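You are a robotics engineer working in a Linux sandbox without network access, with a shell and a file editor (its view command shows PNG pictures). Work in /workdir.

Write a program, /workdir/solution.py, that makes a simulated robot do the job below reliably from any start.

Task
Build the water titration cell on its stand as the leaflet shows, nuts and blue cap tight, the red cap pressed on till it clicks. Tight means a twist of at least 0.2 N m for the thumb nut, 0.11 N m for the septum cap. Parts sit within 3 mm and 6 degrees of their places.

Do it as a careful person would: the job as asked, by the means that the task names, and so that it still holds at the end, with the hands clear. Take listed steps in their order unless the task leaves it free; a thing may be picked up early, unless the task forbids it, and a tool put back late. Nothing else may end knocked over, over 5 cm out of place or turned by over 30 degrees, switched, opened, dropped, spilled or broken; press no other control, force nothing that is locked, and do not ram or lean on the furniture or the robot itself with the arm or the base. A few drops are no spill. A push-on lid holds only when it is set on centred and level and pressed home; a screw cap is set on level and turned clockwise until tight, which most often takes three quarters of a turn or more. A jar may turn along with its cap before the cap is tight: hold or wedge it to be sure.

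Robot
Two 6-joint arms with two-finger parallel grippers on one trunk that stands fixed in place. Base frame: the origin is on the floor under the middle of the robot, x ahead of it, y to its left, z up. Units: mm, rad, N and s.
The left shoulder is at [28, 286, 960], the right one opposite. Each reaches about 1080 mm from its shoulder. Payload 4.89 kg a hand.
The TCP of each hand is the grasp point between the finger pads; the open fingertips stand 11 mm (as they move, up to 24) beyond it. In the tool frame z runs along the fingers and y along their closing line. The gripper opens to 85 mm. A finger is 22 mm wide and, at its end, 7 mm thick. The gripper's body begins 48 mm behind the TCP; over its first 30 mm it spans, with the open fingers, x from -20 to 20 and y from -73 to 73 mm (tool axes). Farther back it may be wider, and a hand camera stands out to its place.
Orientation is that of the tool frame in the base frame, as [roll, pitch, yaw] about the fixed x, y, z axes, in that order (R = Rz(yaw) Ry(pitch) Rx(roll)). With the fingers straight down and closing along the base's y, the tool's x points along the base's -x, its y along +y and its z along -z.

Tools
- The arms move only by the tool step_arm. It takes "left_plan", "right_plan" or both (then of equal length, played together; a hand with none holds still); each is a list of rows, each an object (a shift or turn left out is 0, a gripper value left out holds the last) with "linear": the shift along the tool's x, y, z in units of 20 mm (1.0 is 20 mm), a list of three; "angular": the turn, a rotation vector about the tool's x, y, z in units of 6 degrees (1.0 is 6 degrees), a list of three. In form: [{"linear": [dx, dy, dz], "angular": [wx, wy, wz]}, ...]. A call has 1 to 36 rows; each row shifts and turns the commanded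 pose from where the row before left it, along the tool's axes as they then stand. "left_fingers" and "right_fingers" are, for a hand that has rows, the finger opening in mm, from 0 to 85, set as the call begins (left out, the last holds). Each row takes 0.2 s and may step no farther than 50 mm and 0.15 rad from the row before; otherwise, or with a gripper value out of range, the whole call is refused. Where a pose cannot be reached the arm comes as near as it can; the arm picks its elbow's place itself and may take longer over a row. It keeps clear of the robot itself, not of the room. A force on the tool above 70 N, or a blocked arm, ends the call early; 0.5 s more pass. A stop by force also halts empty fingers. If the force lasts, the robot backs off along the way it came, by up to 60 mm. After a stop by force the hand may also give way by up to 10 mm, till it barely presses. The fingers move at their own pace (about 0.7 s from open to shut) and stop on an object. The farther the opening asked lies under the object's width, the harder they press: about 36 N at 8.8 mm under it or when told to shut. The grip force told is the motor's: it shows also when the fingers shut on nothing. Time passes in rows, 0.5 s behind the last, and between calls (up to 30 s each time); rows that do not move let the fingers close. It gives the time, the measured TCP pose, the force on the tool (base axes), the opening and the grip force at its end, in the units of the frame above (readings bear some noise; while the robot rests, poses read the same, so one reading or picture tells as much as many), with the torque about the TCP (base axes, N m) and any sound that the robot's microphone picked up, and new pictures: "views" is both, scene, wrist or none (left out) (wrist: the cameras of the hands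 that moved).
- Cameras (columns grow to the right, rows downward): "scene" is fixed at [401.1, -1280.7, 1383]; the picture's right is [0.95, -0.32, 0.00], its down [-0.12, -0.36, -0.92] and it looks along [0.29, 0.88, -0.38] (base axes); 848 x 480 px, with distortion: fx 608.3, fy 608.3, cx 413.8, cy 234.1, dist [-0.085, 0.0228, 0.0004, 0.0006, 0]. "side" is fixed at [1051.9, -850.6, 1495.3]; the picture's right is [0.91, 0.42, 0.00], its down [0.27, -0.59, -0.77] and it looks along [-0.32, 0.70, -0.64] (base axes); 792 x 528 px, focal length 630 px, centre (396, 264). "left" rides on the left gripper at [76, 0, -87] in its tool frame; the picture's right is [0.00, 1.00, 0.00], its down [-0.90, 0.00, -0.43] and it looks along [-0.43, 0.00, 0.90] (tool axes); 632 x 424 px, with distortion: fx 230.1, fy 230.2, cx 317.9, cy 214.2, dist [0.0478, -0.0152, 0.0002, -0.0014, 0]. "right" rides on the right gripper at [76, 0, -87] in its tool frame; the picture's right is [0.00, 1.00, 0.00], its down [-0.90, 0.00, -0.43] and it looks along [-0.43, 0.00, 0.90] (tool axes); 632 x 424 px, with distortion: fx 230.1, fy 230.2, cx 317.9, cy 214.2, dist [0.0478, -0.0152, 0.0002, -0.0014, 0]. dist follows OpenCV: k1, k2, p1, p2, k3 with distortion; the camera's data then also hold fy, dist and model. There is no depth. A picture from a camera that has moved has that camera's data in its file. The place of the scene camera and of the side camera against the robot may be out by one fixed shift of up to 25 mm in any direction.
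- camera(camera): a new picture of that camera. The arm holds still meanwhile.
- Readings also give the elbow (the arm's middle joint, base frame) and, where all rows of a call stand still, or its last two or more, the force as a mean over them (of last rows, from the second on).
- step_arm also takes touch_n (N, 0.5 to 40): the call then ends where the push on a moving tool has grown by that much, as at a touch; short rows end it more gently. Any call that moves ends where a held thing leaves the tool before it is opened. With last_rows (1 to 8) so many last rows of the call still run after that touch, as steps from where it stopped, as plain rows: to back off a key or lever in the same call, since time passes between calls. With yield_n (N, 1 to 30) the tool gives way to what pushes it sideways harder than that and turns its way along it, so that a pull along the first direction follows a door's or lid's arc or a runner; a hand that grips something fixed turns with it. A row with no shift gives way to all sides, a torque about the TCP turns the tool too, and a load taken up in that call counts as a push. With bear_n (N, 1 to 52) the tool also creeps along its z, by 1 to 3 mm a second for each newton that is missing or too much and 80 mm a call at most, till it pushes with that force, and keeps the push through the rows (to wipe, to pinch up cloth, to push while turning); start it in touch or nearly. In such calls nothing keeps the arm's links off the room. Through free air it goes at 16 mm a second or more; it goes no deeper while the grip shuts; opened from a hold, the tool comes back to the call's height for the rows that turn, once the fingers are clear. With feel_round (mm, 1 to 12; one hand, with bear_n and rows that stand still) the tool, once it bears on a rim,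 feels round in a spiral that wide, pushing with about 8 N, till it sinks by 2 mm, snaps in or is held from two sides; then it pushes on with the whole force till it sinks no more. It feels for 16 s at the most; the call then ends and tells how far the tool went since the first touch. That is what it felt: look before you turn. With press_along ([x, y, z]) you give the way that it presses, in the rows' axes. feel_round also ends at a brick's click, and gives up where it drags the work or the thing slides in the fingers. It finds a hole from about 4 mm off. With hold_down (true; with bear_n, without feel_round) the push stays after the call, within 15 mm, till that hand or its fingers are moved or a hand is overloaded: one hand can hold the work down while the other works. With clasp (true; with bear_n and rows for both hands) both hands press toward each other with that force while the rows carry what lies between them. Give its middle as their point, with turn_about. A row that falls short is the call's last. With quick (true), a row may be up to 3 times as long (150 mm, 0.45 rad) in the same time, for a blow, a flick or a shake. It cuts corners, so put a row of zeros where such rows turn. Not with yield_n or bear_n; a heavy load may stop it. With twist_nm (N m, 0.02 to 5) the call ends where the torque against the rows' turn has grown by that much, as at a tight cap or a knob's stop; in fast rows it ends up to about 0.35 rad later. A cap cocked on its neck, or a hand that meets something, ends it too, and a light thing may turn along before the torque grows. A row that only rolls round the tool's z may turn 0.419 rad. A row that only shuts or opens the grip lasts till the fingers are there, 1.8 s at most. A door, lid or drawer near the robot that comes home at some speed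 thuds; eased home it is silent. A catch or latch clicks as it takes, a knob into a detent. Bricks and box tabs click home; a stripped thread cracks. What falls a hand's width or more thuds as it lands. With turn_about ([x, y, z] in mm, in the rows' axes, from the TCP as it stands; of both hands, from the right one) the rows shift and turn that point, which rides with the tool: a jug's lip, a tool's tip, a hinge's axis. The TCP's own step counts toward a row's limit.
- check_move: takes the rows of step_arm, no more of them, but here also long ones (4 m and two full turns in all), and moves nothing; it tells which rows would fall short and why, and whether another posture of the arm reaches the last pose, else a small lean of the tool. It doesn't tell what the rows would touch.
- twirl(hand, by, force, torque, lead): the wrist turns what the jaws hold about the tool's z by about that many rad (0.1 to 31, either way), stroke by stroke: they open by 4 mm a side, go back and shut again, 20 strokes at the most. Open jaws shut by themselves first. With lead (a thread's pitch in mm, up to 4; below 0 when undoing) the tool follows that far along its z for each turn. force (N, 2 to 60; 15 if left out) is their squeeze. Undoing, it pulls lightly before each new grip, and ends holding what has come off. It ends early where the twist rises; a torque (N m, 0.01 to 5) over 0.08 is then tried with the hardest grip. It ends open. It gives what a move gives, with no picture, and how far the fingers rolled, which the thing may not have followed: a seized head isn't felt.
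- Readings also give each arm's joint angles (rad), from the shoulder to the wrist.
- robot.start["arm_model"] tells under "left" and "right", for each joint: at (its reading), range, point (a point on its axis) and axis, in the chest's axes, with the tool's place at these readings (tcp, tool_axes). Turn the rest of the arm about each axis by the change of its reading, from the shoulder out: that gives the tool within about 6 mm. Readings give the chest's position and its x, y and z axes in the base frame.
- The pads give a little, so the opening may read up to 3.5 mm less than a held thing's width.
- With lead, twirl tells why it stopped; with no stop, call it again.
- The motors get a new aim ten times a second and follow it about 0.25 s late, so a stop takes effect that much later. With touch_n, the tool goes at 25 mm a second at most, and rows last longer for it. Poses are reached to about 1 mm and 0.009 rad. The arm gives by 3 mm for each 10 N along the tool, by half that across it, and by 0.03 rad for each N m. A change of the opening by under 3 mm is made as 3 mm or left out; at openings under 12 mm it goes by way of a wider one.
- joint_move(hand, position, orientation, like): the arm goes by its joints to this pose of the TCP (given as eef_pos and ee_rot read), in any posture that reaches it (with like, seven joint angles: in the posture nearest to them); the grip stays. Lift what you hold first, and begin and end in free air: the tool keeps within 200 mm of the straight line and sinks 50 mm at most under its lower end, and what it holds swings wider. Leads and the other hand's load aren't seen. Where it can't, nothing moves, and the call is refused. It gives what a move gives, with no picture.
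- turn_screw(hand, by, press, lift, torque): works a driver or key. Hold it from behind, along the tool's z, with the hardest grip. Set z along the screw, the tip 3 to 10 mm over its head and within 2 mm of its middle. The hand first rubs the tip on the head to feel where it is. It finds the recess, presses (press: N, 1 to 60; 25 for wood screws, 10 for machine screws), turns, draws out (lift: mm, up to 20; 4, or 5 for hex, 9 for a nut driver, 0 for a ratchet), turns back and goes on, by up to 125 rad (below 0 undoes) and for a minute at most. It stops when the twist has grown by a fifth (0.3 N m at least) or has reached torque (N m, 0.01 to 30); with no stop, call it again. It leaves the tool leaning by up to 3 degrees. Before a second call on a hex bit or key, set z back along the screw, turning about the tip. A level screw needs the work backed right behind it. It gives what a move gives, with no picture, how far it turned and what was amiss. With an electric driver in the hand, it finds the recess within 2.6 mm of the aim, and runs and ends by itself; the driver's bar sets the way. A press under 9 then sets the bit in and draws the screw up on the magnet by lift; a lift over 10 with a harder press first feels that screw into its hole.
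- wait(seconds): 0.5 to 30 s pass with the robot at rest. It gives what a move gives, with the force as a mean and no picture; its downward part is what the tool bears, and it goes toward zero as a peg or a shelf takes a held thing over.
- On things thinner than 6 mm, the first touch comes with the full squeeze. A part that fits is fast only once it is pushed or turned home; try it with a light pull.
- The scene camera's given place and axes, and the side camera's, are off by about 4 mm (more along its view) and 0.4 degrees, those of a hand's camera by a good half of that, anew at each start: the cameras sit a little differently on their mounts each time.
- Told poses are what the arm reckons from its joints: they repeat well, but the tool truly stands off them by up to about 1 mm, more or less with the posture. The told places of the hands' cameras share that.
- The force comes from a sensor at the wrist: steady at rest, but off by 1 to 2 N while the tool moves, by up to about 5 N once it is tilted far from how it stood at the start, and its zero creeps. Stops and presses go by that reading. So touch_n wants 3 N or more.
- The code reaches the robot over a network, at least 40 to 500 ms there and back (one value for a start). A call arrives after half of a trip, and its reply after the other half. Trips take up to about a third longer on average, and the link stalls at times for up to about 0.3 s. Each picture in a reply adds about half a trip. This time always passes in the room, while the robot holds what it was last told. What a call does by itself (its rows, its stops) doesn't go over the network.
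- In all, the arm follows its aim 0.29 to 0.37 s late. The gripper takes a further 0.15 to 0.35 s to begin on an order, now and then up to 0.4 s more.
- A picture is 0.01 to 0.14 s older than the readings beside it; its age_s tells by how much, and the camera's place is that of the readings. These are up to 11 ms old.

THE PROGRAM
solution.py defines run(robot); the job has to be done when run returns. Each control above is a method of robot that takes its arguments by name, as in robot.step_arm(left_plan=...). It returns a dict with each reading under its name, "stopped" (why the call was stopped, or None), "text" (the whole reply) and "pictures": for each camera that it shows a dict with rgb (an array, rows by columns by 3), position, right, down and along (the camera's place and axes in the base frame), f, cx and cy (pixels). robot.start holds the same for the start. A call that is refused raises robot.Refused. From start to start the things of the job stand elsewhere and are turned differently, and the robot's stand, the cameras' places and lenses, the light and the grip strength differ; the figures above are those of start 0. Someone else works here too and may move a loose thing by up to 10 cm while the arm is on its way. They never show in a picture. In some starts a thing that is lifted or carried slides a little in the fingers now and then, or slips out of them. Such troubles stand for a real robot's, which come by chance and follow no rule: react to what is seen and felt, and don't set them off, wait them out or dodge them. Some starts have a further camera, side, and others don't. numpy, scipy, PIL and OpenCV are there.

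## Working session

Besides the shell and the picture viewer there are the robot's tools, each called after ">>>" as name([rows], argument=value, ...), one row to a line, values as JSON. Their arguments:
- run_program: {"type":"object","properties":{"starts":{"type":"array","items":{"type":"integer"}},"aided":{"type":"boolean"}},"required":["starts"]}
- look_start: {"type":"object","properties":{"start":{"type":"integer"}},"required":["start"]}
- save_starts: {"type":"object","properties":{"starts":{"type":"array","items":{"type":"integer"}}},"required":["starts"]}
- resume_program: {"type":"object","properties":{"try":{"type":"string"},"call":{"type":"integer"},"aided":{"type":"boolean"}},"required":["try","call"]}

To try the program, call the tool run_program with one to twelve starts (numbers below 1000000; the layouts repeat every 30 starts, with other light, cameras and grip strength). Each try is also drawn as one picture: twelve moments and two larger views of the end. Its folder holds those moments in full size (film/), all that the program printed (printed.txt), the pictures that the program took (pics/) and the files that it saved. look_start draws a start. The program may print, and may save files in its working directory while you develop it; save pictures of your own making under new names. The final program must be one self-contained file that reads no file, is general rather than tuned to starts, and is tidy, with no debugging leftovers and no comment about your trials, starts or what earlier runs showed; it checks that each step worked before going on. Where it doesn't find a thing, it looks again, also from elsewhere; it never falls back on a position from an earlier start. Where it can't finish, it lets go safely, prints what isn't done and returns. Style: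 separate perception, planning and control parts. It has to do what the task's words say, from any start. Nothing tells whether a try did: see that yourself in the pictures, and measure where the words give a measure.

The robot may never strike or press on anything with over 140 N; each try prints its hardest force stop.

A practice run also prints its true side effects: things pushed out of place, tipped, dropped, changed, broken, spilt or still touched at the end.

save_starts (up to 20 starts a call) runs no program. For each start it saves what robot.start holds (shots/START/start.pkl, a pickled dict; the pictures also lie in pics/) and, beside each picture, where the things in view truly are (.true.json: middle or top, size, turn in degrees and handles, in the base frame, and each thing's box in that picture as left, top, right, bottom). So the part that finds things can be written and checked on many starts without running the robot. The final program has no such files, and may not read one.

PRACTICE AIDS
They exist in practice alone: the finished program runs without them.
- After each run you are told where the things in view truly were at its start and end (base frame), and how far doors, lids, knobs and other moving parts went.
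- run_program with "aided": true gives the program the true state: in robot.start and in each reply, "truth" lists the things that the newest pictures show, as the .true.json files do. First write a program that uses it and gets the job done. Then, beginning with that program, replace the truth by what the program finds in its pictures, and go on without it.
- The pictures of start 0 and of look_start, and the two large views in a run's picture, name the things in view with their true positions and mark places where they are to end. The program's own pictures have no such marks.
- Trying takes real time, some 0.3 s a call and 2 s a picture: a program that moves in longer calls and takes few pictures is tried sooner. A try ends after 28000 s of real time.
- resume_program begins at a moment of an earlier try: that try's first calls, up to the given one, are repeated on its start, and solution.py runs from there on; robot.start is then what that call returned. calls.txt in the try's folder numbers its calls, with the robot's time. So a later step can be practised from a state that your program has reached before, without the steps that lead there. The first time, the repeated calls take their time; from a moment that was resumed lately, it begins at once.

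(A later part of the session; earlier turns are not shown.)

```bash
cd /workdir/w && wc -l src/*.py dev.py exp11.py && cat build.sh dev.py exp11.py && cat src/00_head.py src/15_things.py
```

```text
   88 src/00_head.py
  125 src/10_shape.py
  123 src/15_things.py
  341 src/20_view.py
  199 src/25_find.py
  187 src/30_kin.py
  191 src/35_grasp.py
  122 src/40_arm.py
   93 src/50_job.py
  205 src/55_build.py
   51 dev.py
    5 exp11.py
 1730 total
#!/bin/bash
# usage: build.sh experiment.py [run tag] -> solution.py with dev hooks (and the state of a checkpoint)
cd /workdir; cat w/src/*.py w/dev.py w/lib7.py "w/$1" > solution.py
if [ -n "$2" ]; then L=$(grep -F "'tag': '$3'" runs/$2/state.txt | tail -1); echo "STATE = $L" >> solution.py; echo "$L" | cut -c1-50; fi
python3 -m py_compile solution.py


import pickle, time, base64, zlib
np.set_printoptions(precision=2, suppress=True, linewidth=200, legacy='1.25' if np.__version__ >= '2' else False)
LOG = open('log.txt', 'w')
SHOT = [0]
CALLS = [0]
STATE = None
T0 = time.process_time()
def log(*a): print(*a, file=LOG, flush=True)
class Counted:
    def __init__(self, robot): self._r = robot; self.start = robot.start; self.Refused = robot.Refused
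    def __getattr__(self, name):
        def call(**kw):
            r = getattr(self._r, name)(**kw); CALLS[0] += 1
            if 'truth' in r: Counted.truth = r['truth']
            return r
        return call
def trace(arm, options):
    r = arm.reply; extra = [l for l in r['text'].split('\n') if l and not l.startswith(('left', 'right', 'chest', 'time_s', 'stopped', 'pictures'))]
    opt = {k.split('_')[-1] if 'fingers' in k else k: np.round(v, 2).tolist() for k, v in options.items()}
    log(f"   #{CALLS[0]} {r['time_s']:.0f}s {arm.hand[0]}", arm.pose[:3, 3].round(1), 'off', (arm.pose[:3, 3] - arm.aim[:3, 3]).round(1), 'F', arm.force.round(1), 'T', arm.torque, 'w', arm.opening, r[arm.hand + '_grip_force'], opt or '', (r['stopped'] or '').split(';')[0].replace('the force on the tool changed by as much as was asked', 'touch')[:160], extra or '')
def keep(arm, picture):
    SHOT[0] += 1
    p = dict(picture); p['png'] = cv2.imencode('.png', p.pop('rgb'))[1]
    with open('views.pkl', 'ab') as f: pickle.dump(dict(n=SHOT[0], hand=arm.hand, picture=p, tool=arm.pose, opening=arm.opening, mount=arm.camera.mount.copy(), neutral=arm.camera.neutral, time=arm.reply['time_s'], things=[(t.kind, t.pose, t.fitted, t.in_hand) for t in JOB[0].scene.things()]), f)
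    log('   shot', SHOT[0])
JOB = [None]
def checkpoint(job, tag):
    sc = job.scene
    st = dict(tag=tag, call=CALLS[0], things=[{k: v for k, v in t.__dict__.items() if k != 'shape'} for t in (sc.stand, sc.leaflet, sc.holder, *sc.parts)], busy=job.busy,
              arms={h: (a.aim, a.camera.mount, a.camera.neutral, a.pads is not None) for h, a in job.arms.items()})
    def plain(x):
        if isinstance(x, np.ndarray): return {'nd': x.tolist()}
        if isinstance(x, dict): return {k: plain(v) for k, v in x.items()}
        if isinstance(x, (list, tuple)): return [plain(v) for v in x]
        return x.item() if isinstance(x, np.generic) else x
    with open('state.txt', 'a') as f: f.write(repr(plain(st)) + '\n')
    log('== checkpoint', tag, 'call', CALLS[0], f'cpu {time.process_time() - T0:.0f}')
def restore(job):
    JOB[0] = job
    if STATE is None: return False
    def rich(x):
        if isinstance(x, dict): return np.array(x['nd']) if 'nd' in x else {k: rich(v) for k, v in x.items()}
        return [rich(v) for v in x] if isinstance(x, list) else x
    st = rich(STATE); sc = job.scene; CALLS[0] = st['call']; job.busy = st['busy']
    for t, d in zip((sc.stand, sc.leaflet, sc.holder, *sc.parts), st['things']): t.__dict__.update(d)
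    for h, (aim, mount, neutral, pads) in st['arms'].items():
        a = job.arms[h]; a.aim, a.camera.mount, a.camera.neutral = aim, mount, neutral
        if pads: a.pads = (pad_shape(85), np.eye(4), [], np.zeros(6))
    return True
def run(robot):
    job = Builder(Counted(robot))
    if not restore(job):
        job.survey(); checkpoint(job, 'survey')
    job.build()
"""Builds the water titration cell on its stand, in the order of the leaflet.

The file has five parts: the shapes of the things, perception, planning, control, and the job itself.
Units are mm, rad, N and s; poses are 4 x 4 matrices in the base frame unless said otherwise.
"""
import collections
import copy
import functools
import itertools
import re

import cv2
import numpy as np
from scipy.ndimage import maximum_filter
from scipy.spatial import ConvexHull
from scipy.spatial.distance import cdist
from scipy.spatial.transform import Rotation

HANDS = ('left', 'right')
BENCH = 740.0
UP = np.array([0.0, 0.0, 1.0])
DEG = np.pi / 180


def turn(axis, angle):
    return Rotation.from_rotvec(np.asarray(axis, float) * angle).as_matrix()


def rot_x(a):
    c, s = np.cos(a), np.sin(a)
    return np.array([[1, 0, 0], [0, c, -s], [0, s, c]])


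def rot_y(a):
    c, s = np.cos(a), np.sin(a)
    return np.array([[c, 0, s], [0, 1, 0], [-s, 0, c]])


def rot_z(a):
    c, s = np.cos(a), np.sin(a)
    return np.array([[c, -s, 0], [s, c, 0], [0, 0, 1]])


def pose(place=(0, 0, 0), axes=None):
    T = np.eye(4)
    T[:3, 3] = place
    if axes is not None:
        T[:3, :3] = axes
    return T


def inverse(T):
    return pose(-T[:3, :3].T @ T[:3, 3], T[:3, :3].T)


def apply(T, points):
    return np.asarray(points, float) @ T[:3, :3].T + T[:3, 3]


def shifted(T, by):
    return pose(T[:3, 3] + by, T[:3, :3])


def turned(T, axes, about):
    """T after the rotation `axes` about the point `about`."""
    return pose(about + axes @ (T[:3, 3] - about), axes @ T[:3, :3])


def unit(v):
    return v / np.maximum(np.linalg.norm(v, axis=-1, keepdims=True), 1e-9)


def heading(T):
    return np.arctan2(T[1, 0], T[0, 0])


def angle_between(a, b):
    return float(np.arccos(np.clip(unit(a) @ unit(b), -1, 1)))


def apart(A, B):
    """Level distance between two poses."""
    return float(np.linalg.norm(A[:2, 3] - B[:2, 3]))


def circle(n):
    a = np.arange(n) * 2 * np.pi / n
    return np.stack([np.cos(a), np.sin(a), 0 * a], 1)


def rounded_outline(*discs):
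    points = np.vstack([circle(48)[:, :2] * radius + (x, y) for x, y, radius in discs])
    return points[ConvexHull(points).vertices]


# The stand's frame has x from the left post to the right one and y to the back; the cover's is the same.
POSTS = [(-72.0, 30.0), (72.0, 30.0)]
PORTS = {'generator': (-20.5, 20.5), 'bush': (20.5, 20.5), 'septum': (-20.5, -20.5), 'stopper': (20.5, -20.5)}
COLLARS = [('generator', 15, 11), ('bush', 11.8, 8), ('septum', 9.2, 5.5), ('stopper', 10.2, 6.4)]
HOLES = [(-66, 24, 11.2), (-46, -24, 8.3), (-21, 24, 6.8), (0, -24, 6.8), (23, 24, 4.6), (46, -24, 5.6), (69, 24, 3.4)]

SHAPES = {
    'stand': Shape(Slab.box(-95, 95, -70, 70, 0, 25), Slab.box(-113, 113, -55, 55, 0, 8, edges=''),
                   Tube(36, 25, 38, 30),
                   *[Tube(7, 25, 110, at=at, edges='ts') for at in POSTS],
                   *[Tube(4, 110, 134, at=at, edges='s') for at in POSTS],
                   *[Tube(3, 134, 135, at=at, edges='t') for at in POSTS], spacing=4),
    'stud': Shape(Tube(4, 0, 24, edges='s'), Tube(3, 24, 25, edges='t')),
    'leaflet': Shape(Slab.box(-210, 210, 0, 297, -2, 0), spacing=8),
    'holder': Shape(Slab.box(-92, 92, -48, 48, 0, 30),
                    *[Tube(r, 29.9, 30, at=(x, y), edges='t', clear=True) for x, y, r in HOLES], spacing=4),
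    'cell': Shape(Tube(27.5, 0, 28, 24.5, clear=True, edges='i'), Tube(24.5, 0, 4.5, clear=True, edges='t'),
                  Tube(34, 28, 33, 28, clear=True, edges=''), Tube(41, 33, 42, 34, clear=True, edges=''),
                  Tube(46.5, 42, 81, 43.5, clear=True, edges='ib'), Tube(54, 73, 77, 46.5, clear=True, edges='tj'), spacing=4),
    'seal ring': Shape(Tube(55, 0, 8, 48, colour='orange')),
    'stirrer': Shape(Tube(4.5, 1.5, 23.5, colour='white', edges='s'), Tube(3, 0, 25, edges='tb')),
    'cover': Shape(Slab(rounded_outline((0, 0, 56), *[(x, y, 14.5) for x, y in POSTS]), 0, 10, colour='white'),
                   *[Tube(outer, 10, 24, bore + 0.8, at=PORTS[port], edges='t') for port, outer, bore in COLLARS],
                   *[Tube(bore, 23.1, 23.2, at=PORTS[port], edges='t', clear=True) for port, _, bore in COLLARS],
                   *[Tube(4.6, 9.9, 10, at=at, edges='t', clear=True) for at in POSTS], spacing=4),
    'nut': Shape(Tube(9, 0, 3, 4.2, edges='bjs'), Tube(12.5, 3, 15, 4.2, colour='metal', edges='tbis')),
    'septum': Shape(Tube(5, 0, 6), Tube(8.5, 6, 14, colour='pink')),
    'blue cap': Shape(Tube(14, 0, 19.5, 9, colour='blue', edges='tbjs'), Tube(9.2, 17, 19.5, 4, edges='i')),
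    'stopper': Shape(Tube(6.1, 0, 12, 3, colour='purple', edges='bjs'), Tube(9.5, 12, 22, 3, colour='purple', edges='tbis')),
    'bush': Shape(Tube(7.6, 0, 14, 4.5, colour='black', edges='bjs'), Tube(11, 14, 24, 4.5, colour='black', edges='tbis')),
    'drain': Shape(Tube(2.5, 0, 70), Tube(6, 70, 88, colour='yellow')),
    'indicator': Shape(Tube(4, 0, 70), Tube(7, 70, 96, colour='green'), Tube(3.5, 96, 101)),
    'generator': Shape(Tube(10.5, 0, 62, clear=True), Tube(14, 62, 86, 7.5, colour='blue')),
    'drying tube': Shape(Tube(7, 0, 16), Tube(11, 16, 62, colour='tan'), Tube(8.5, 62, 70)),
    'red cap': Shape(Tube(11.5, 0, 13, colour='red')),
}


# Where a part is gripped: its width there, the stretch along its axis, how far to either side of the axis
# the fingertips have to stay above that stretch once the part is in place, and the gripped spot seen from above.
Grip = collections.namedtuple('Grip', 'width low high ledge at', defaults=(11, (0, 0)))
GRIPS = {
    'cell': Grip(11.5, 62, 81, 11, (0, 48.3)), 'seal ring': Grip(7.5, 3, 8, 11, (0, 51.3)), 'stirrer': Grip(9, 0, 25),
    'cover': Grip(30, 11.5, 24, 20, PORTS['generator']), 'nut': Grip(25.5, 2.5, 15, 20), 'septum': Grip(17, 7.2, 14, 4),
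    'blue cap': Grip(28, 10, 19.5, 20), 'stopper': Grip(19, 13.3, 22, 4), 'bush': Grip(22, 15.3, 24, 5),
    'drain': Grip(12, 72, 88, 8), 'indicator': Grip(14, 73, 96, 8), 'generator': Grip(28, 66, 86, 8),
    'drying tube': Grip(22, 38, 62, 0), 'red cap': Grip(23, 2, 13, 0),
}

# The leaflet's steps: the part, what it goes on, its place in the stand's frame and how far it slides in on the way
# there; the push that sends it home; the twist that makes it tight, with its thread's length and pitch; and how far
# above its place it has to be let go.
Step = collections.namedtuple('Step', 'kind host place entry push twist thread pitch drop', defaults=(0,) * 5)
STEPS = [
    Step('cell', 'stand', pose((0, 0, 25)), 13),
    Step('seal ring', 'cell', pose((0, 0, 102)), 4, drop=2),
    Step('stirrer', 'cell', pose((-12.5, 0, 34), rot_y(np.pi / 2)), 0, drop=32),
    Step('cover', 'stand', pose((0, 0, 110)), 25),
    *[Step('nut', 'stud', pose((*post, 120)), 15, twist=0.33, thread=8, pitch=1.25) for post in POSTS],
    Step('septum', 'cover', pose((*PORTS['septum'], 128)), 6, push=20),
    Step('blue cap', 'septum', pose((*PORTS['septum'], 125)), 17, twist=0.2, thread=8, pitch=2.7),
    Step('stopper', 'cover', pose((*PORTS['stopper'], 122)), 12, push=50),
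    Step('bush', 'cover', pose((*PORTS['bush'], 120)), 14, push=50),
    Step('drain', 'stopper', pose((*PORTS['stopper'], 74)), 70, push=25),
    Step('indicator', 'bush', pose((*PORTS['bush'], 74)), 70, push=25),
    Step('generator', 'cover', pose((*PORTS['generator'], 72)), 62, push=25),
    Step('drying tube', 'generator', pose((*PORTS['generator'], 142)), 16, push=25),
    Step('red cap', 'drying tube', pose((*PORTS['generator'], 204)), 8, push=50),
]


def finger_tip(opening):
    """How far the fingertips stand beyond the TCP."""
    return float(np.interp(opening, [0, 12, 25, 40, 60, 72, 85], [24.2, 24.6, 24.0, 22.7, 19.2, 15.8, 10.9]))


def pad_shape(opening, thickness=7.2):
    """Both finger pads, in the tool frame after a quarter turn about its x."""
    tip = finger_tip(opening)
    outline = rounded_outline((6, tip - 5, 5), (-6, tip - 5, 5), (10.5, tip - 37, 0.5), (-10.5, tip - 37, 0.5))
    return Shape(*[Slab(outline, low, low + thickness, edges='tb') for low in (opening / 2, -opening / 2 - thickness)])


def lowest_tip(axes):
    """The point of the shut fingertips that touches a level face, in the tool frame."""
    lean = np.clip(-axes[2, 0], -0.9, 0.9)
    return np.array([6 * np.clip(lean / 0.05, -1, 1) + 5 * lean, 0, finger_tip(0) - 5 + 5 * np.sqrt(1 - lean ** 2)])


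@functools.lru_cache(64)
def hand_boxes(opening):
    """The hand as boxes in the tool frame: their poses and half sizes. The two pads come first."""
    y, z = opening / 2, finger_tip(opening)
    crank = np.interp(opening, [10, 40, 85], [60, 63, 66]), np.interp(opening, [10, 40, 85], [-65, -72, -87])
    links = [((y + 3.75, z - 33.75), (y + 3.75, z - 3.75), 3.75, 11), ((y + 10.5, z - 42), (y + 10.5, z - 9.5), 3.5, 8),
             ((y + 8, z - 45), (y + 26, z - 51), 6, 13.5), ((y + 7.7, z - 44.5), (13, -78), 6.5, 20),
             ((y + 26, z - 51), crank, 6, 13.5)]
    boxes = []
    for a, b, thick, wide in links:
        for side in (1, -1):
            a3, b3 = np.array([0, side * a[0], a[1]]), np.array([0, side * b[0], b[1]])
            along = b3 - a3
            boxes.append((pose((a3 + b3) / 2, rot_x(np.arctan2(-along[1], along[2]))),
                          (wide, thick, np.linalg.norm(along) / 2 + thick)))
    for x, z, half in ((0, -56, (20, 28, 8)), (0, -83, (20, 56, 20)), (0, -150, (38, 38, 50)), (-44, -102, (12, 18, 20)),
                       (85, -101, (18, 22, 17)), (53, -118, (17, 10, 13))):
        boxes.append((pose((x, 0, z)), half))
    return np.array([T for T, _ in boxes]), np.array([half for _, half in boxes], float)


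CUBE = np.array(list(itertools.product((-1, 1), repeat=3)))


@functools.lru_cache(64)
def hand_corners(opening):
    return np.array([apply(T, CUBE * half) for T, half in zip(*hand_boxes(opening))])
```

```bash
cd /workdir/w && cat src/40_arm.py src/50_job.py
```

```text
# ======================================================================================================
# Control
# ======================================================================================================

class Trouble(Exception):
    """A step did not go as planned."""


class Arm:
    """One arm with its gripper and camera. `aim` follows the pose that the robot was last told."""

    GIVE = np.array([0.2, 0.2, 0.35])  # mm per N along the tool's axes

    def __init__(self, robot, hand):
        self.robot, self.hand = robot, hand
        self.camera, self.pads = Camera(), None
        self.take(robot.start)
        self.aim = self.pose
        self.from_camera = inverse(camera_pose(robot.start['pictures'][hand])) @ self.pose
        self.clicked = False

    def take(self, reply):
        self.reply = reply
        self.pose = pose(reply[self.hand + '_eef_pos'],
                         Rotation.from_euler('xyz', reply[self.hand + '_ee_rot']).as_matrix())
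        self.opening = reply[self.hand + '_grip_width']
        self.force = np.array(reply.get(self.hand + '_mean force', reply[self.hand + '_wrist_force']), float)
        self.torque = np.array(reply[self.hand + '_torque'], float)

    def play(self, poses, still=0, fingers=None, **options):
        """Runs through the poses, one row each; returns why it was stopped, or None."""
        poses = list(poses)
        poses += [poses[-1] if poses else self.aim] * still
        if fingers is not None:
            options[self.hand + '_fingers'] = float(np.clip(fingers, 0, 85))
        for first in range(0, len(poses), 36):
            part = poses[first:first + 36]
            steps = [untwist(inverse(A) @ B) for A, B in zip([self.aim] + part, part)]
            rows = [{'linear': (s[:3] / 20).tolist(), 'angular': (s[3:] / (6 * DEG)).tolist()} for s in steps]
            self.take(self.robot.step_arm(**{self.hand + '_plan': rows}, **options))
            self.clicked |= bool(re.search('heard:.*(click|snap)', self.reply['text']))
            self.aim = part[-1]
            trace(self, options)
            if self.reply['stopped']:
                self.aim = self.pose
                return self.reply['stopped']
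        return None

    def line(self, goal, step, **options):
        return self.play(between(self.aim, goal, step, 0.13), **options)

    def follow(self, poses, **options):
        """A move through free air. If the arm falls a little short, it is sent on to the last pose."""
        goal = poses[-1]
        for _ in range(3):
            stopped = self.play([T for A, B in zip([self.aim] + poses, poses) for T in between(A, B, 48, 0.145)],
                                still=2, **options)
            short = np.linalg.norm(self.pose[:3, 3] - goal[:3, 3])
            self.aim = self.pose
            if stopped or short > 40:
                raise Trouble(f'the {self.hand} arm did not get through: {stopped or "it fell short"}')
            if short < 3:
                return
            poses = between(self.aim, goal, 5, 0.05)

    def rise(self, by, **options):
        """Straight up, as far as the arm reaches."""
        self.follow([within_reach(self.hand, T) for T in between(self.aim, shifted(self.aim, UP * by), 12, 1)], **options)

    def settle(self, goal, within=0.5):
        """A short, careful move through free air, corrected till the measured pose is the goal."""
        for _ in range(2):
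            off = untwist(inverse(self.pose) @ goal)
            if np.linalg.norm(off[:3]) < within and np.linalg.norm(off[3:]) < 0.007:
                return
            if self.line(self.aim @ inverse(self.pose) @ goal, 5, still=1, touch_n=6):
                raise Trouble(f'the {self.hand} hand met something')

    def lower(self, height, step=5.0, touch=4):
        """Straight down to this height of the TCP, or to a touch. Returns whether it was stopped."""
        return bool(self.line(shifted(self.aim, UP * (height - self.pose[2, 3])), step, touch_n=touch))

    def give(self, force):
        """How far the arm gives under a force."""
        axes = self.pose[:3, :3]
        return axes @ (self.GIVE * (force @ axes))

    def feel_round(self, width, force):
        """Feels for a hole under the held part, and pushes the part in."""
        self.play([], still=2, feel_round=width, bear_n=force, press_along=(-UP @ self.aim[:3, :3]).tolist())
        self.aim = self.pose

    def push(self, force, zero, floor):
        """From a touch, pushes straight down with this force, but no deeper than the height `floor`."""
        for _ in range(8):
            missing = UP * force - (self.force - zero)
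            if missing[2] < 0.1 * force or self.pose[2, 3] < floor:
                break
            missing *= min(1, 25 / missing[2])
            if self.line(shifted(self.aim, -self.give(missing)), 1.5, still=3):
                break

    def ease(self, zero):
        """Takes the load off the hand without moving it."""
        self.line(shifted(self.aim, self.give(self.force - zero)), 3)

    def jaws(self, opening):
        self.play([], still=4, fingers=opening)
        if opening and self.opening < opening - 2:
            self.play([], still=5)

    def look(self):
        picture = self.robot.camera(camera=self.hand)['pictures'][self.hand]
        self.pose = camera_pose(picture) @ self.from_camera
        view = HandView(picture, self.camera, self.pose, self.opening)
        if self.pads is None:
            self.pads = calibrate_by_pads(view)
            view = HandView(picture, self.camera, self.pose, self.opening)
        keep(self, picture)
        return view


# ======================================================================================================
# The job
# ======================================================================================================

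# Where the camera is held to look over the bench: x and y in the stand's frame, and its turn in degrees.
SURVEY = [(-400, -170, 0), (-370, 10, 25), (-150, 0, -25), (-140, -180, 0),
          (110, -180, 0), (120, 0, 25), (340, 10, -25), (360, -170, 0)]
SECOND_SURVEY = [(460, -90, 30), (420, 60, 0), (240, -100, -20), (230, 40, 10), (0, -160, 30),
                 (-240, 40, -10), (-260, -100, 20), (-440, 60, 0), (-470, -90, -30)]


class Bench:
    """The two arms at the bench: moving about and looking. One arm works while the other rests."""

    def __init__(self, robot):
        self.robot = robot
        self.arms = {hand: Arm(robot, hand) for hand in HANDS}
        self.scene = Scene()
        self.busy = None

    def room(self, arm, *but):
        return Room(self.scene.clouds(*but) + [resting_cloud(other_hand(arm.hand))])

    def travel(self, arm, goal, opening=None, part=None):
        """Goes over everything to the goal, with a part in the hand or else with the jaws set to `opening`."""
        load = apply(inverse(arm.pose), part.cloud) if part else None
        way = route(self.room(arm, part), arm.hand, arm.aim, goal, max(round(arm.opening), opening or 0), load)
        if way is None:
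            raise Trouble(f'the {arm.hand} arm has no way to get there')
        arm.follow(way, fingers=opening)

    def rest(self, arm):
        if np.linalg.norm(untwist(inverse(arm.pose) @ resting(arm.hand))[:3]) > 20:
            self.travel(arm, resting(arm.hand))

    def use(self, hand):
        if self.busy != hand:
            self.rest(self.arms[other_hand(hand)])
            self.busy = hand
        return self.arms[hand]

    def look_from(self, eye, yaw):
        """A picture from about this place, by the hand that gets there more easily."""
        axes = leaning(heading(self.scene.stand.pose) + np.pi / 2 + yaw, 0)
        wanted = pose(eye - axes @ CAMERA[:3, 3], axes)
        goals = {hand: within_reach(hand, wanted) for hand in HANDS}
        hand = min(HANDS, key=lambda hand: apart(goals[hand], wanted) + 0.1 * np.linalg.norm(eye - shoulder(hand))
                   + 1e4 * (joints(hand, goals[hand]) is None))
        arm = self.use(hand)
        self.travel(arm, goals[hand], 85)
        return arm.look()

    def look_over(self, spots, height):
        return [self.look_from(apply(self.scene.stand.pose, (x, y, height)), yaw * DEG) for x, y, yaw in spots]

    def survey(self):
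        scene = self.scene
        fixed = [View(picture, Camera()) for name, picture in self.robot.start['pictures'].items() if name not in HANDS]
        area = pose((720, -150, BENCH)), (-430, -750), (430, 750)
        scene.stand.pose = max((found for view in fixed for found in search('stand', [view], area)), key=lambda f: f[0])[1]
        scene.leaflet.pose = scene.stand.pose @ pose((0, 220, 0), rot_x(64 * DEG))
        views = self.look_over(SURVEY, 305)
        scene.leaflet.pose = None
        scene.locate(scene.stand, views, around(scene.stand.pose[:3, 3], 90))
        scene.leaflet.pose = find_leaflet(views, scene.stand.pose)
        for thing in (scene.holder, *scene.parts):
            scene.locate(thing, views)
        self.calibrate(views)

    def find(self, part):
        """Looks for a part round where it last was, then all over the bench, then from other places."""
        scene, last = self.scene, part.pose
        part.pose = None
        if last is not None:
            x, y, _ = apply(inverse(scene.stand.pose), apply(last, part.shape.middle))
            views = self.look_over([(x + dx, min(y, 30) + dy, yaw) for dx, dy, yaw in ((50, -30, 20), (-50, 20, -20))], 290)
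            if scene.locate(part, views, around(last[:3, 3], 140), 0.35):
                return
        for spots in (SURVEY, SECOND_SURVEY):
            if scene.locate(part, self.look_over(spots, 320)):
                return
        raise Trouble(f'the {part.kind} cannot be found')

    def calibrate(self, views):
        """Corrects the hand cameras by how the things and the finger pads appear from different places."""
        things = self.scene.things(self.scene.leaflet)
        for arm in [arm for arm in self.arms.values() if arm.pads] * 2:
            items = [(thing.shape, thing.pose, nearest_views(views, thing.middle, 4), resting_doubt(thing)) for thing in things]
            poses = fit(items + [arm.pads], (2, 1.5), self.scene.others(), arm.camera)
            for thing, T in zip(things, poses):
                thing.pose = T
```

```bash
cd /workdir/w && cat src/55_build.py
```

```text
class Handler(Bench):
    """Picks parts up and sets them down."""

    def hand_costs(self):
        return {hand: 0.7 * (hand != self.busy) for hand in HANDS}

    def pick(self, part, transfer):
        """Looks at a part from just above, grips it and lifts it a little."""
        arm = self.use(transfer.hand)
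        grasp = transfer.source @ transfer.hold
        rise = max(45, part.cloud[:, 2].max() - BENCH + 22 - lowest(grasp, transfer.opening))
        self.travel(arm, within_reach(arm.hand, shifted(grasp, UP * rise)), transfer.opening)
        view, others = arm.look(), self.scene.others(part)
        seen = refine(part.shape, transfer.source, [view], resting_doubt(part), others=others)
        log('   seen', part.kind, (seen[:3, 3] - transfer.source[:3, 3]) @ arm.pose[:3, :3], round(likeness(part.shape, seen, [view], others), 2))
        part.sure = False
        if likeness(part.shape, seen, [view], others) < 0.3 or apart(seen, transfer.source) > 5:
            raise Trouble(f'the {part.kind} is not where it was')
        part.pose = min(spins(part.kind, seen), key=lambda T: angle_between(T[:3, 1], seen[:3, 1]))
        grasp = part.pose @ transfer.hold
        arm.settle(shifted(grasp, UP * (arm.pose[2, 3] - grasp[2, 3])), 0.8)
        if arm.lower(grasp[2, 3] + 4):
            raise Trouble(f'the fingers met something above the {part.kind}')
        arm.settle(shifted(grasp, UP * 4), 0.8)
        thin = is_lying(part.pose) and part.shape.radius < 8
        if arm.lower(grasp[2, 3] - 6 * thin, 1.5, 3):
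            if arm.pose[2, 3] > grasp[2, 3] + 2.5:
                raise Trouble(f'the fingers met something beside the {part.kind}')
            arm.line(shifted(arm.aim, UP * 0.6), 1)
        arm.jaws(0)
        part.in_hand = inverse(arm.pose) @ part.pose
        part.in_hand[1, 3] = inverse(transfer.hold)[1, 3]
        self.check_grip(arm, part)
        arm.rise(45 if part.kind in IN_HOLDER else 15)
        self.check_grip(arm, part)
        return arm

    @staticmethod
    def check_grip(arm, part):
        if abs(arm.opening - GRIPS[part.kind].width) > 3.5:
            raise Trouble(f'the {part.kind} is not in the jaws')
        part.pose = arm.pose @ part.in_hand

    def let_go(self, arm, part, rise=45):
        part.pose, part.in_hand = arm.pose @ part.in_hand, None
        arm.jaws(arm.opening + 6)
        arm.rise(rise)

    def set_down(self, arm, part, target):
        goal = target @ inverse(part.in_hand)
        self.travel(arm, shifted(goal, UP * 25), part=part)
        self.check_grip(arm, part)
        arm.lower(goal[2, 3] - 6, 2.5, 3)
        self.let_go(arm, part)
        part.pose = target

    def stage(self, part):
        """Moves a part to a free spot of the bench, turning it upright or a quarter of the way there."""
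        transfer = plan_staging(self.scene, part, self.hand_costs())
        if transfer is None:
            raise Trouble(f'there is no way to grip the {part.kind}')
        log('STAGE', part.kind, transfer.hand, round(transfer.cost, 1), transfer.target[:3, 3], transfer.target[2, 2], [round(np.arccos(-(T @ transfer.hold)[2, 2]) / DEG) for T in transfer[3:5]])
        self.set_down(self.pick(part, transfer), part, transfer.target)


class Builder(Handler):
    """Fits the parts one by one."""

    def fetch(self, part, step):
        """Brings a part to just above its place."""
        scene = self.scene
        for _ in range(4):
            if not part.sure:
                self.find(part)
            transfer = plan_transfer(step.kind, pick_site(scene, part), seat_site(scene, step), self.hand_costs(), True)
            if transfer:
                log('PLAN', step.kind, transfer.hand, round(transfer.cost, 1), 'tilt', round(np.arccos(-(transfer.target @ transfer.hold)[2, 2]) / DEG), 'hold', transfer.hold[:3, 3], transfer.opening)
                arm = self.pick(part, transfer)
                self.travel(arm, shifted(transfer.target @ inverse(part.in_hand), UP * hover_height(step)), part=part)
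                self.check_grip(arm, part)
                return
            self.stage(part)
        raise Trouble(f'the {part.kind} could not be stood up')

    def aim(self, arm, part, step):
        """Measures the held part and its place in one picture. Returns the place."""
        view = arm.look()
        if part.kind != 'stirrer':
            part.pose = find_in_hand(part.shape, arm.pose @ part.in_hand, view)[0]
            part.in_hand = inverse(arm.pose) @ part.pose
        return nearest_spin(part.kind, find_place(self.scene, step, view), part.pose)

    def enter(self, arm, part, step):
        """Lowers the held part into its seat, feeling round if it catches. Returns its place."""
        for attempt in range(3):
            place = self.aim(arm, part, step)
            goal = shifted(place, UP * step.drop) @ inverse(part.in_hand)
            home, zero = goal[2, 3], arm.force
            arm.settle(shifted(goal, UP * (arm.pose[2, 3] - home)), 1.0)
            if not arm.lower(home + step.entry + 4):
                arm.settle(shifted(goal, UP * (step.entry + 4)))
                arm.lower(home - 4 * (part.kind != 'stirrer'), 2.5)
            log('   LEFT', step.kind, round(arm.pose[2, 3] - home, 1), 'of', step.entry)
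            if arm.pose[2, 3] - home > step.thread + 2.5 and not step.drop:
                before = arm.pose
                arm.feel_round(3 + attempt, 14 if step.push else 8)
                log('   LEFT after feeling', round(arm.pose[2, 3] - home, 1), (arm.pose[:3, 3] - before[:3, 3]) @ arm.pose[:3, :3])
                if np.linalg.norm(arm.force - zero) > 3:
                    arm.ease(zero)
            self.check_grip(arm, part)
            if arm.pose[2, 3] - home < max(step.thread + 2.5, min(step.entry - 2.5, 15) * bool(step.push)):
                return place
            arm.rise(home + hover_height(step) - arm.pose[2, 3])
        raise Trouble(f'the {part.kind} does not go in')

    def screw(self, arm, part, step, place):
        """Turns the held part clockwise, a quarter turn at a time, till it is tight."""
        start, axis = arm.pose, apply(arm.pose, part.in_hand[:3, 3])
        home = (place @ inverse(part.in_hand))[2, 3]
        opening = GRIPS[part.kind].width + 7
        for stroke in range(int(4 * step.thread / step.pitch) + 10):
            way = [turned(start, rot_z(-a), axis) for a in np.linspace(0, np.pi / 2, 12)]
            zero, slack = arm.force, arm.torque
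            if stroke:
                arm.aim = arm.pose
                arm.play(way[-1:] * 3 + way[::-1], still=2, fingers=opening)
                zero, slack = arm.force, arm.torque
                arm.jaws(0)
            push = -UP * 1.5 * (stroke < 4)
            stopped = arm.play([shifted(T, push) for T in way], twist_nm=0.5 * step.twist)
            log('  stroke', stroke, 'left', round(arm.pose[2, 3] - home, 1), 'Tz', arm.torque[2], arm.force - zero, stopped)
            if stopped or arm.torque[2] - slack[2] > 0.4 * step.twist:
                for _ in range(40):
                    arm.line(turned(arm.aim, rot_z(-3 * DEG), axis), 5, still=1)
                    twist = (arm.torque - slack + np.cross(arm.pose[:3, 3] - axis, arm.force - zero) / 1000)[2]
                    log('    twist', round(twist, 3), round((heading(arm.pose) - heading(start)) / DEG % 360 - 360, 1))
                    if twist > step.twist:
                        return
                    if (heading(start) - heading(arm.pose)) % (2 * np.pi) > 100 * DEG:
                        break
            off_centre = np.linalg.solve(np.eye(2) - rot_z(-np.pi / 2)[:2, :2], arm.give(arm.force - zero)[:2])
            shift = np.r_[0.6 * off_centre, max(-step.pitch / 4, home - start[2, 3])]
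            start, axis = shifted(start, shift), axis + shift
        raise Trouble(f'the {part.kind} does not get tight')

    def press(self, arm, part, place, force):
        """Presses on the part's top with the fingertips. Returns how much too high it then stands."""
        opening, axes = 6 * (part.kind == 'generator'), arm.aim[:3, :3]
        goal = pose(apply(place, UP * part.shape.height) - axes @ lowest_tip(axes), axes)
        arm.jaws(opening)
        arm.settle(shifted(goal, UP * (arm.pose[2, 3] - goal[2, 3])), 1.0)
        zero = arm.force
        arm.lower(goal[2, 3] - 5, 2.5)
        log('   TOP', part.kind, round(arm.pose[2, 3] - goal[2, 3], 1))
        if force:
            arm.push(force, zero, goal[2, 3] - 4)
        height = arm.pose[2, 3] - goal[2, 3]
        log('   TOP pressed', round(height, 1), arm.force - zero, arm.clicked)
        if force:
            arm.ease(zero)
        arm.rise(30)
        return height

    def fit(self, step):
        scene = self.scene
        part = scene.part_for(step)
        if part.in_hand is None:
            self.fetch(part, step)
            checkpoint(self, f'hover{sum(part.fitted for part in scene.parts)}')
        arm = self.arms[self.busy]
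        arm.clicked = False
        place = self.enter(arm, part, step)
        if step.twist:
            self.screw(arm, part, step, place)
        self.let_go(arm, part, 70 if part.kind == 'stirrer' else 45)
        part.pose, part.fitted = shifted(place, (scene.stand.pose @ step.place)[:3, 3] - place[:3, 3]), True
        if step.push or step.twist:
            self.press(arm, part, place, step.push)
        arm.jaws(50)
        arm.look()
        checkpoint(self, f'done{sum(part.fitted for part in scene.parts) - 1}')

    def recover(self):
        arm = self.arms[self.busy]
        for part in self.scene.parts:
            if part.in_hand is not None:
                if arm.opening > GRIPS[part.kind].width - 3.5:
                    raise
                part.pose, part.in_hand, part.sure = None, None, False
        arm.jaws(arm.opening + 6)
        arm.rise(45)

    def build(self):
        for step in STEPS[sum(p.fitted for p in self.scene.parts):]:
            for attempt in range(4):
                try:
                    self.fit(step)
                    break
                except Trouble as trouble:
                    log('TROUBLE', trouble)
                    self.recover()
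            else:
                return
```

>>> run_program(starts=[0,2,25,13])

```text
start 0: the program ran to its end; ended at 318 s after 129 calls; force stops 0; side effects: none; picture: runs/018_start0/film.png
truly, at the start (base frame, mm): titration cell middle [769.0, 54.0, 780.0], turned 117.0 degrees; cell stirrer middle [814.0, -247.0, 745.0], turned -116.0 degrees; seal ring middle [1048.0, 291.0, 744.0], turned 91.0 degrees; cell cover middle [736.0, 237.0, 752.0], turned 3.0 degrees; septum middle [865.0, -424.0, 771.0], turned -105.0 degrees; electrode bush middle [687.0, -181.0, 752.0], turned -177.0 degrees; bored stopper middle [793.0, -457.0, 751.0], turned 2.0 degrees; indicator electrode middle [917.0, -414.0, 794.0], turned -105.0 degrees; drain tube middle [904.0, -459.0, 788.0], turned -105.0 degrees; generator electrode middle [702.0, -257.0, 783.0], turned 89.0 degrees; drying tube middle [997.0, -81.0, 775.0], turned -42.0 degrees; thumb nut middle [876.0, -236.0, 747.0], turned 155.0 degrees; thumb nut middle [773.0, -177.0, 747.0], turned 141.0 degrees; septum cap middle [989.0, -218.0, 750.0], turned -38.0 degrees; drying tube cap middle [712.0, -110.0, 746.0], turned 175.0 degrees; electrode holder middle [899.0, -386.0, 755.0], turned -105.0 degrees
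truly, at the end (base frame, mm): titration cell middle [871.0, -80.0, 806.0], turned 103.0 degrees; cell stirrer middle [883.0, -86.0, 775.0], turned -85.0 degrees; seal ring middle [871.0, -80.0, 846.0], turned 72.0 degrees; cell cover middle [737.0, 237.0, 752.0], turned 3.0 degrees; septum middle [865.0, -424.0, 771.0], turned -105.0 degrees; electrode bush middle [687.0, -181.0, 752.0], turned -177.0 degrees; bored stopper middle [793.0, -457.0, 751.0], turned 2.0 degrees; indicator electrode middle [917.0, -414.0, 794.0], turned -105.0 degrees; drain tube middle [904.0, -459.0, 788.0], turned -105.0 degrees; generator electrode middle [702.0, -257.0, 783.0], turned 89.0 degrees; drying tube middle [997.0, -81.0, 775.0], turned -42.0 degrees; thumb nut middle [876.0, -236.0, 747.0], turned 155.0 degrees; thumb nut middle [773.0, -177.0, 747.0], turned 141.0 degrees; septum cap middle [989.0, -218.0, 750.0], turned -38.0 degrees; drying tube cap middle [712.0, -110.0, 746.0], turned 175.0 degrees

start 2: the program crashed; ended at 541 s after 213 calls; force stops 0; side effects: kf nut2 is still touched; picture: runs/018_start2/film.png
truly, at the start (base frame, mm): titration cell middle [907.0, 165.0, 780.0], turned -128.0 degrees; cell stirrer middle [612.0, 85.0, 745.0], turned -175.0 degrees; seal ring middle [898.0, 346.0, 744.0], turned -1.0 degrees; cell cover middle [700.0, 281.0, 752.0], turned 119.0 degrees; septum middle [866.0, -381.0, 771.0], turned -74.0 degrees; electrode bush middle [618.0, -7.0, 752.0], turned 53.0 degrees; bored stopper middle [702.0, 11.0, 751.0], turned 163.0 degrees; indicator electrode middle [905.0, -346.0, 794.0], turned -74.0 degrees; drain tube middle [917.0, -391.0, 788.0], turned -74.0 degrees; generator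 electrode middle [710.0, -242.0, 783.0], turned 137.0 degrees; drying tube middle [733.0, -337.0, 775.0], turned 98.0 degrees; thumb nut middle [683.0, -56.0, 747.0], turned -10.0 degrees; thumb nut middle [703.0, -135.0, 747.0], turned 140.0 degrees; septum cap middle [625.0, -139.0, 750.0], turned -55.0 degrees; drying tube cap middle [660.0, -205.0, 746.0], turned 167.0 degrees
truly, at the end (base frame, mm): titration cell middle [821.0, -30.0, 806.0], turned -143.0 degrees; cell stirrer middle [821.0, -22.0, 775.0], turned -90.0 degrees; seal ring middle [820.0, -31.0, 846.0], turned -32.0 degrees; cell cover middle [821.0, -31.0, 862.0], turned -90.0 degrees; septum middle [866.0, -381.0, 771.0], turned -74.0 degrees; electrode bush middle [618.0, -7.0, 752.0], turned 53.0 degrees; bored stopper middle [702.0, 11.0, 751.0], turned 163.0 degrees; indicator electrode middle [905.0, -346.0, 794.0], turned -74.0 degrees; drain tube middle [917.0, -391.0, 788.0], turned -74.0 degrees; generator electrode middle [710.0, -242.0, 783.0], turned 137.0 degrees; drying tube middle [733.0, -337.0, 775.0], turned 98.0 degrees; thumb nut middle [683.0, -56.0, 747.0], turned -10.0 degrees; thumb nut middle [850.0, 42.0, 868.0], turned -172.0 degrees; septum cap middle [625.0, -139.0, 750.0], turned -55.0 degrees; drying tube cap middle [660.0, -205.0, 746.0], turned 167.0 degrees; leaflet middle [1135.0, 11.0, 873.0], turned -85.0 degrees
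Traceback (most recent call last):
  File "solution.py", line 1731, in run
    job.build()
    ~~~~~~~~~^^
  File "solution.py", line 1672, in build
    self.recover()
    ~~~~~~~~~~~~^^
  File "solution.py", line 1668, in build
    self.fit(step)
    ~~~~~~~~^^^^^^
  File "solution.py", line 1645, in fit
    self.screw(arm, part, step, place)
    ~~~~~~~~~~^^^^^^^^^^^^^^^^^^^^^^^^
  File "solution.py", line 1615, in screw
    raise Trouble(f'the {part.kind} does not get tight')
<run_path>.Trouble: the nut does not get tight

start 25: the program crashed; ended at 139 s after 61 calls; force stops 0; side effects: none; picture: runs/018_start25/film.png
truly, at the start (base frame, mm): titration cell middle [749.0, -438.0, 780.0], turned -85.0 degrees; cell stirrer middle [548.0, -642.0, 745.0], turned -168.0 degrees; seal ring middle [973.0, -405.0, 744.0], turned -41.0 degrees; cell cover middle [622.0, -269.0, 752.0], turned 159.0 degrees; septum middle [351.0, -634.0, 771.0], turned -147.0 degrees; electrode bush middle [321.0, -773.0, 752.0], turned 65.0 degrees; bored stopper middle [432.0, -469.0, 751.0], turned -94.0 degrees; indicator electrode middle [397.0, -661.0, 794.0], turned -147.0 degrees; drain tube middle [357.0, -685.0, 788.0], turned -147.0 degrees; generator electrode middle [416.0, -410.0, 783.0], turned -21.0 degrees; drying tube middle [497.0, -439.0, 775.0], turned -102.0 degrees; thumb nut middle [597.0, -688.0, 747.0], turned -49.0 degrees; thumb nut middle [618.0, -632.0, 747.0], turned -81.0 degrees; septum cap middle [231.0, -580.0, 750.0], turned 13.0 degrees; drying tube cap middle [261.0, -706.0, 746.0], turned 15.0 degrees; beaker middle [418.0, -1096.0, 787.0], turned -115.0 degrees
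truly, at the end (base frame, mm): titration cell middle [594.0, -495.0, 806.0], turned -100.0 degrees; cell stirrer middle [548.0, -642.0, 745.0], turned -168.0 degrees; seal ring middle [594.0, -494.0, 846.0], turned -73.0 degrees; cell cover middle [622.0, -269.0, 752.0], turned 159.0 degrees; septum middle [351.0, -634.0, 771.0], turned -147.0 degrees; electrode bush middle [321.0, -773.0, 752.0], turned 65.0 degrees; bored stopper middle [432.0, -469.0, 751.0], turned -94.0 degrees; indicator electrode middle [397.0, -661.0, 794.0], turned -147.0 degrees; drain tube middle [357.0, -685.0, 788.0], turned -147.0 degrees; generator electrode middle [416.0, -410.0, 783.0], turned -21.0 degrees; drying tube middle [497.0, -439.0, 775.0], turned -102.0 degrees; thumb nut middle [597.0, -688.0, 747.0], turned -49.0 degrees; thumb nut middle [618.0, -632.0, 747.0], turned -81.0 degrees; septum cap middle [231.0, -580.0, 750.0], turned 13.0 degrees; drying tube cap middle [261.0, -706.0, 746.0], turned 15.0 degrees; electrode holder middle [403.0, -629.0, 755.0], turned -147.0 degrees
solution.py:1548: RuntimeWarning: invalid value encountered in arccos
  log('PLAN', step.kind, transfer.hand, round(transfer.cost, 1), 'tilt', round(np.arccos(-(transfer.target @ transfer.hold)[2, 2]) / DEG), 'hold', transfer.hold[:3, 3], transfer.opening)
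Traceback (most recent call last):
  File "solution.py", line 1731, in run
    job.build()
    ~~~~~~~~~^^
  File "solution.py", line 1668, in build
    self.fit(step)
    ~~~~~~~~^^^^^^
  File "solution.py", line 1639, in fit
    self.fetch(part, step)
    ~~~~~~~~~~^^^^^^^^^^^^
  File "solution.py", line 1548, in fetch
    log('PLAN', step.kind, transfer.hand, round(transfer.cost, 1), 'tilt', round(np.arccos(-(transfer.target @ transfer.hold)[2, 2]) / DEG), 'hold', transfer.hold[:3, 3], transfer.opening)
                                                                           ~~~~~^^^^^^^^^^^^^^^^^^^^^^^^^^^^^^^^^^^^^^^^^^^^^^^^^^^^^^^^^^^
ValueError: cannot convert float NaN to integer

start 13: the program crashed; ended at 252 s after 134 calls; force stops 0; side effects: kf nut2 is still touched; picture: runs/018_start13/film.png
truly, at the start (base frame, mm): titration cell middle [874.0, 294.0, 780.0], turned 152.0 degrees; cell stirrer middle [690.0, 44.0, 745.0], turned -59.0 degrees; seal ring middle [855.0, 499.0, 744.0], turned -90.0 degrees; cell cover middle [688.0, 264.0, 752.0], turned -67.0 degrees; septum middle [725.0, -247.0, 771.0], turned -96.0 degrees; electrode bush middle [625.0, 126.0, 752.0], turned 7.0 degrees; bored stopper middle [932.0, -301.0, 751.0], turned -13.0 degrees; indicator electrode middle [775.0, -230.0, 794.0], turned -96.0 degrees; drain tube middle [769.0, -276.0, 788.0], turned -96.0 degrees; generator electrode middle [940.0, -95.0, 783.0], turned -45.0 degrees; drying tube middle [867.0, -80.0, 751.0], turned 179.0 degrees; thumb nut middle [680.0, 121.0, 747.0], turned -30.0 degrees; thumb nut middle [1042.0, -194.0, 747.0], turned 65.0 degrees; septum cap middle [623.0, -100.0, 750.0], turned -71.0 degrees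; drying tube cap middle [852.0, -237.0, 746.0], turned -25.0 degrees; electrode holder middle [753.0, -204.0, 755.0], turned -96.0 degrees
truly, at the end (base frame, mm): titration cell middle [820.0, 70.0, 806.0], turned 137.0 degrees; cell stirrer middle [829.0, 66.0, 775.0], turned -81.0 degrees; seal ring middle [821.0, 70.0, 846.0], turned -121.0 degrees; cell cover middle [820.0, 70.0, 862.0], turned -90.0 degrees; septum middle [725.0, -247.0, 771.0], turned -96.0 degrees; electrode bush middle [625.0, 126.0, 752.0], turned 7.0 degrees; bored stopper middle [932.0, -301.0, 751.0], turned -13.0 degrees; indicator electrode middle [775.0, -230.0, 794.0], turned -96.0 degrees; drain tube middle [769.0, -276.0, 788.0], turned -96.0 degrees; generator electrode middle [940.0, -95.0, 783.0], turned -45.0 degrees; drying tube middle [867.0, -80.0, 751.0], turned 179.0 degrees; thumb nut middle [680.0, 121.0, 747.0], turned -30.0 degrees; thumb nut middle [850.0, 142.0, 874.0], turned 131.0 degrees; septum cap middle [623.0, -100.0, 750.0], turned -71.0 degrees; drying tube cap middle [852.0, -237.0, 746.0], turned -25.0 degrees; leaflet middle [1124.0, 142.0, 873.0], turned -91.0 degrees
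Traceback (most recent call last):
  File "solution.py", line 1731, in run
    job.build()
    ~~~~~~~~~^^
  File "solution.py", line 1668, in build
    self.fit(step)
    ~~~~~~~~^^^^^^
  File "solution.py", line 1645, in fit
    self.screw(arm, part, step, place)
    ~~~~~~~~~~^^^^^^^^^^^^^^^^^^^^^^^^
  File "solution.py", line 1597, in screw
    arm.play(way[-1:] * 3 + way[::-1], still=2, fingers=opening)
    ~~~~~~~~^^^^^^^^^^^^^^^^^^^^^^^^^^^^^^^^^^^^^^^^^^^^^^^^^^^^
  File "solution.py", line 1296, in play
    self.take(self.robot.step_arm(**{self.hand + '_plan': rows}, **options))
              ~~~~~~~~~~~~~~~~~~~^^^^^^^^^^^^^^^^^^^^^^^^^^^^^^^^^^^^^^^^^^
  File "solution.py", line 1689, in call
    r = getattr(self._r, name)(**kw); CALLS[0] += 1
Refused: row 1 steps farther than a row can; nothing moved
```

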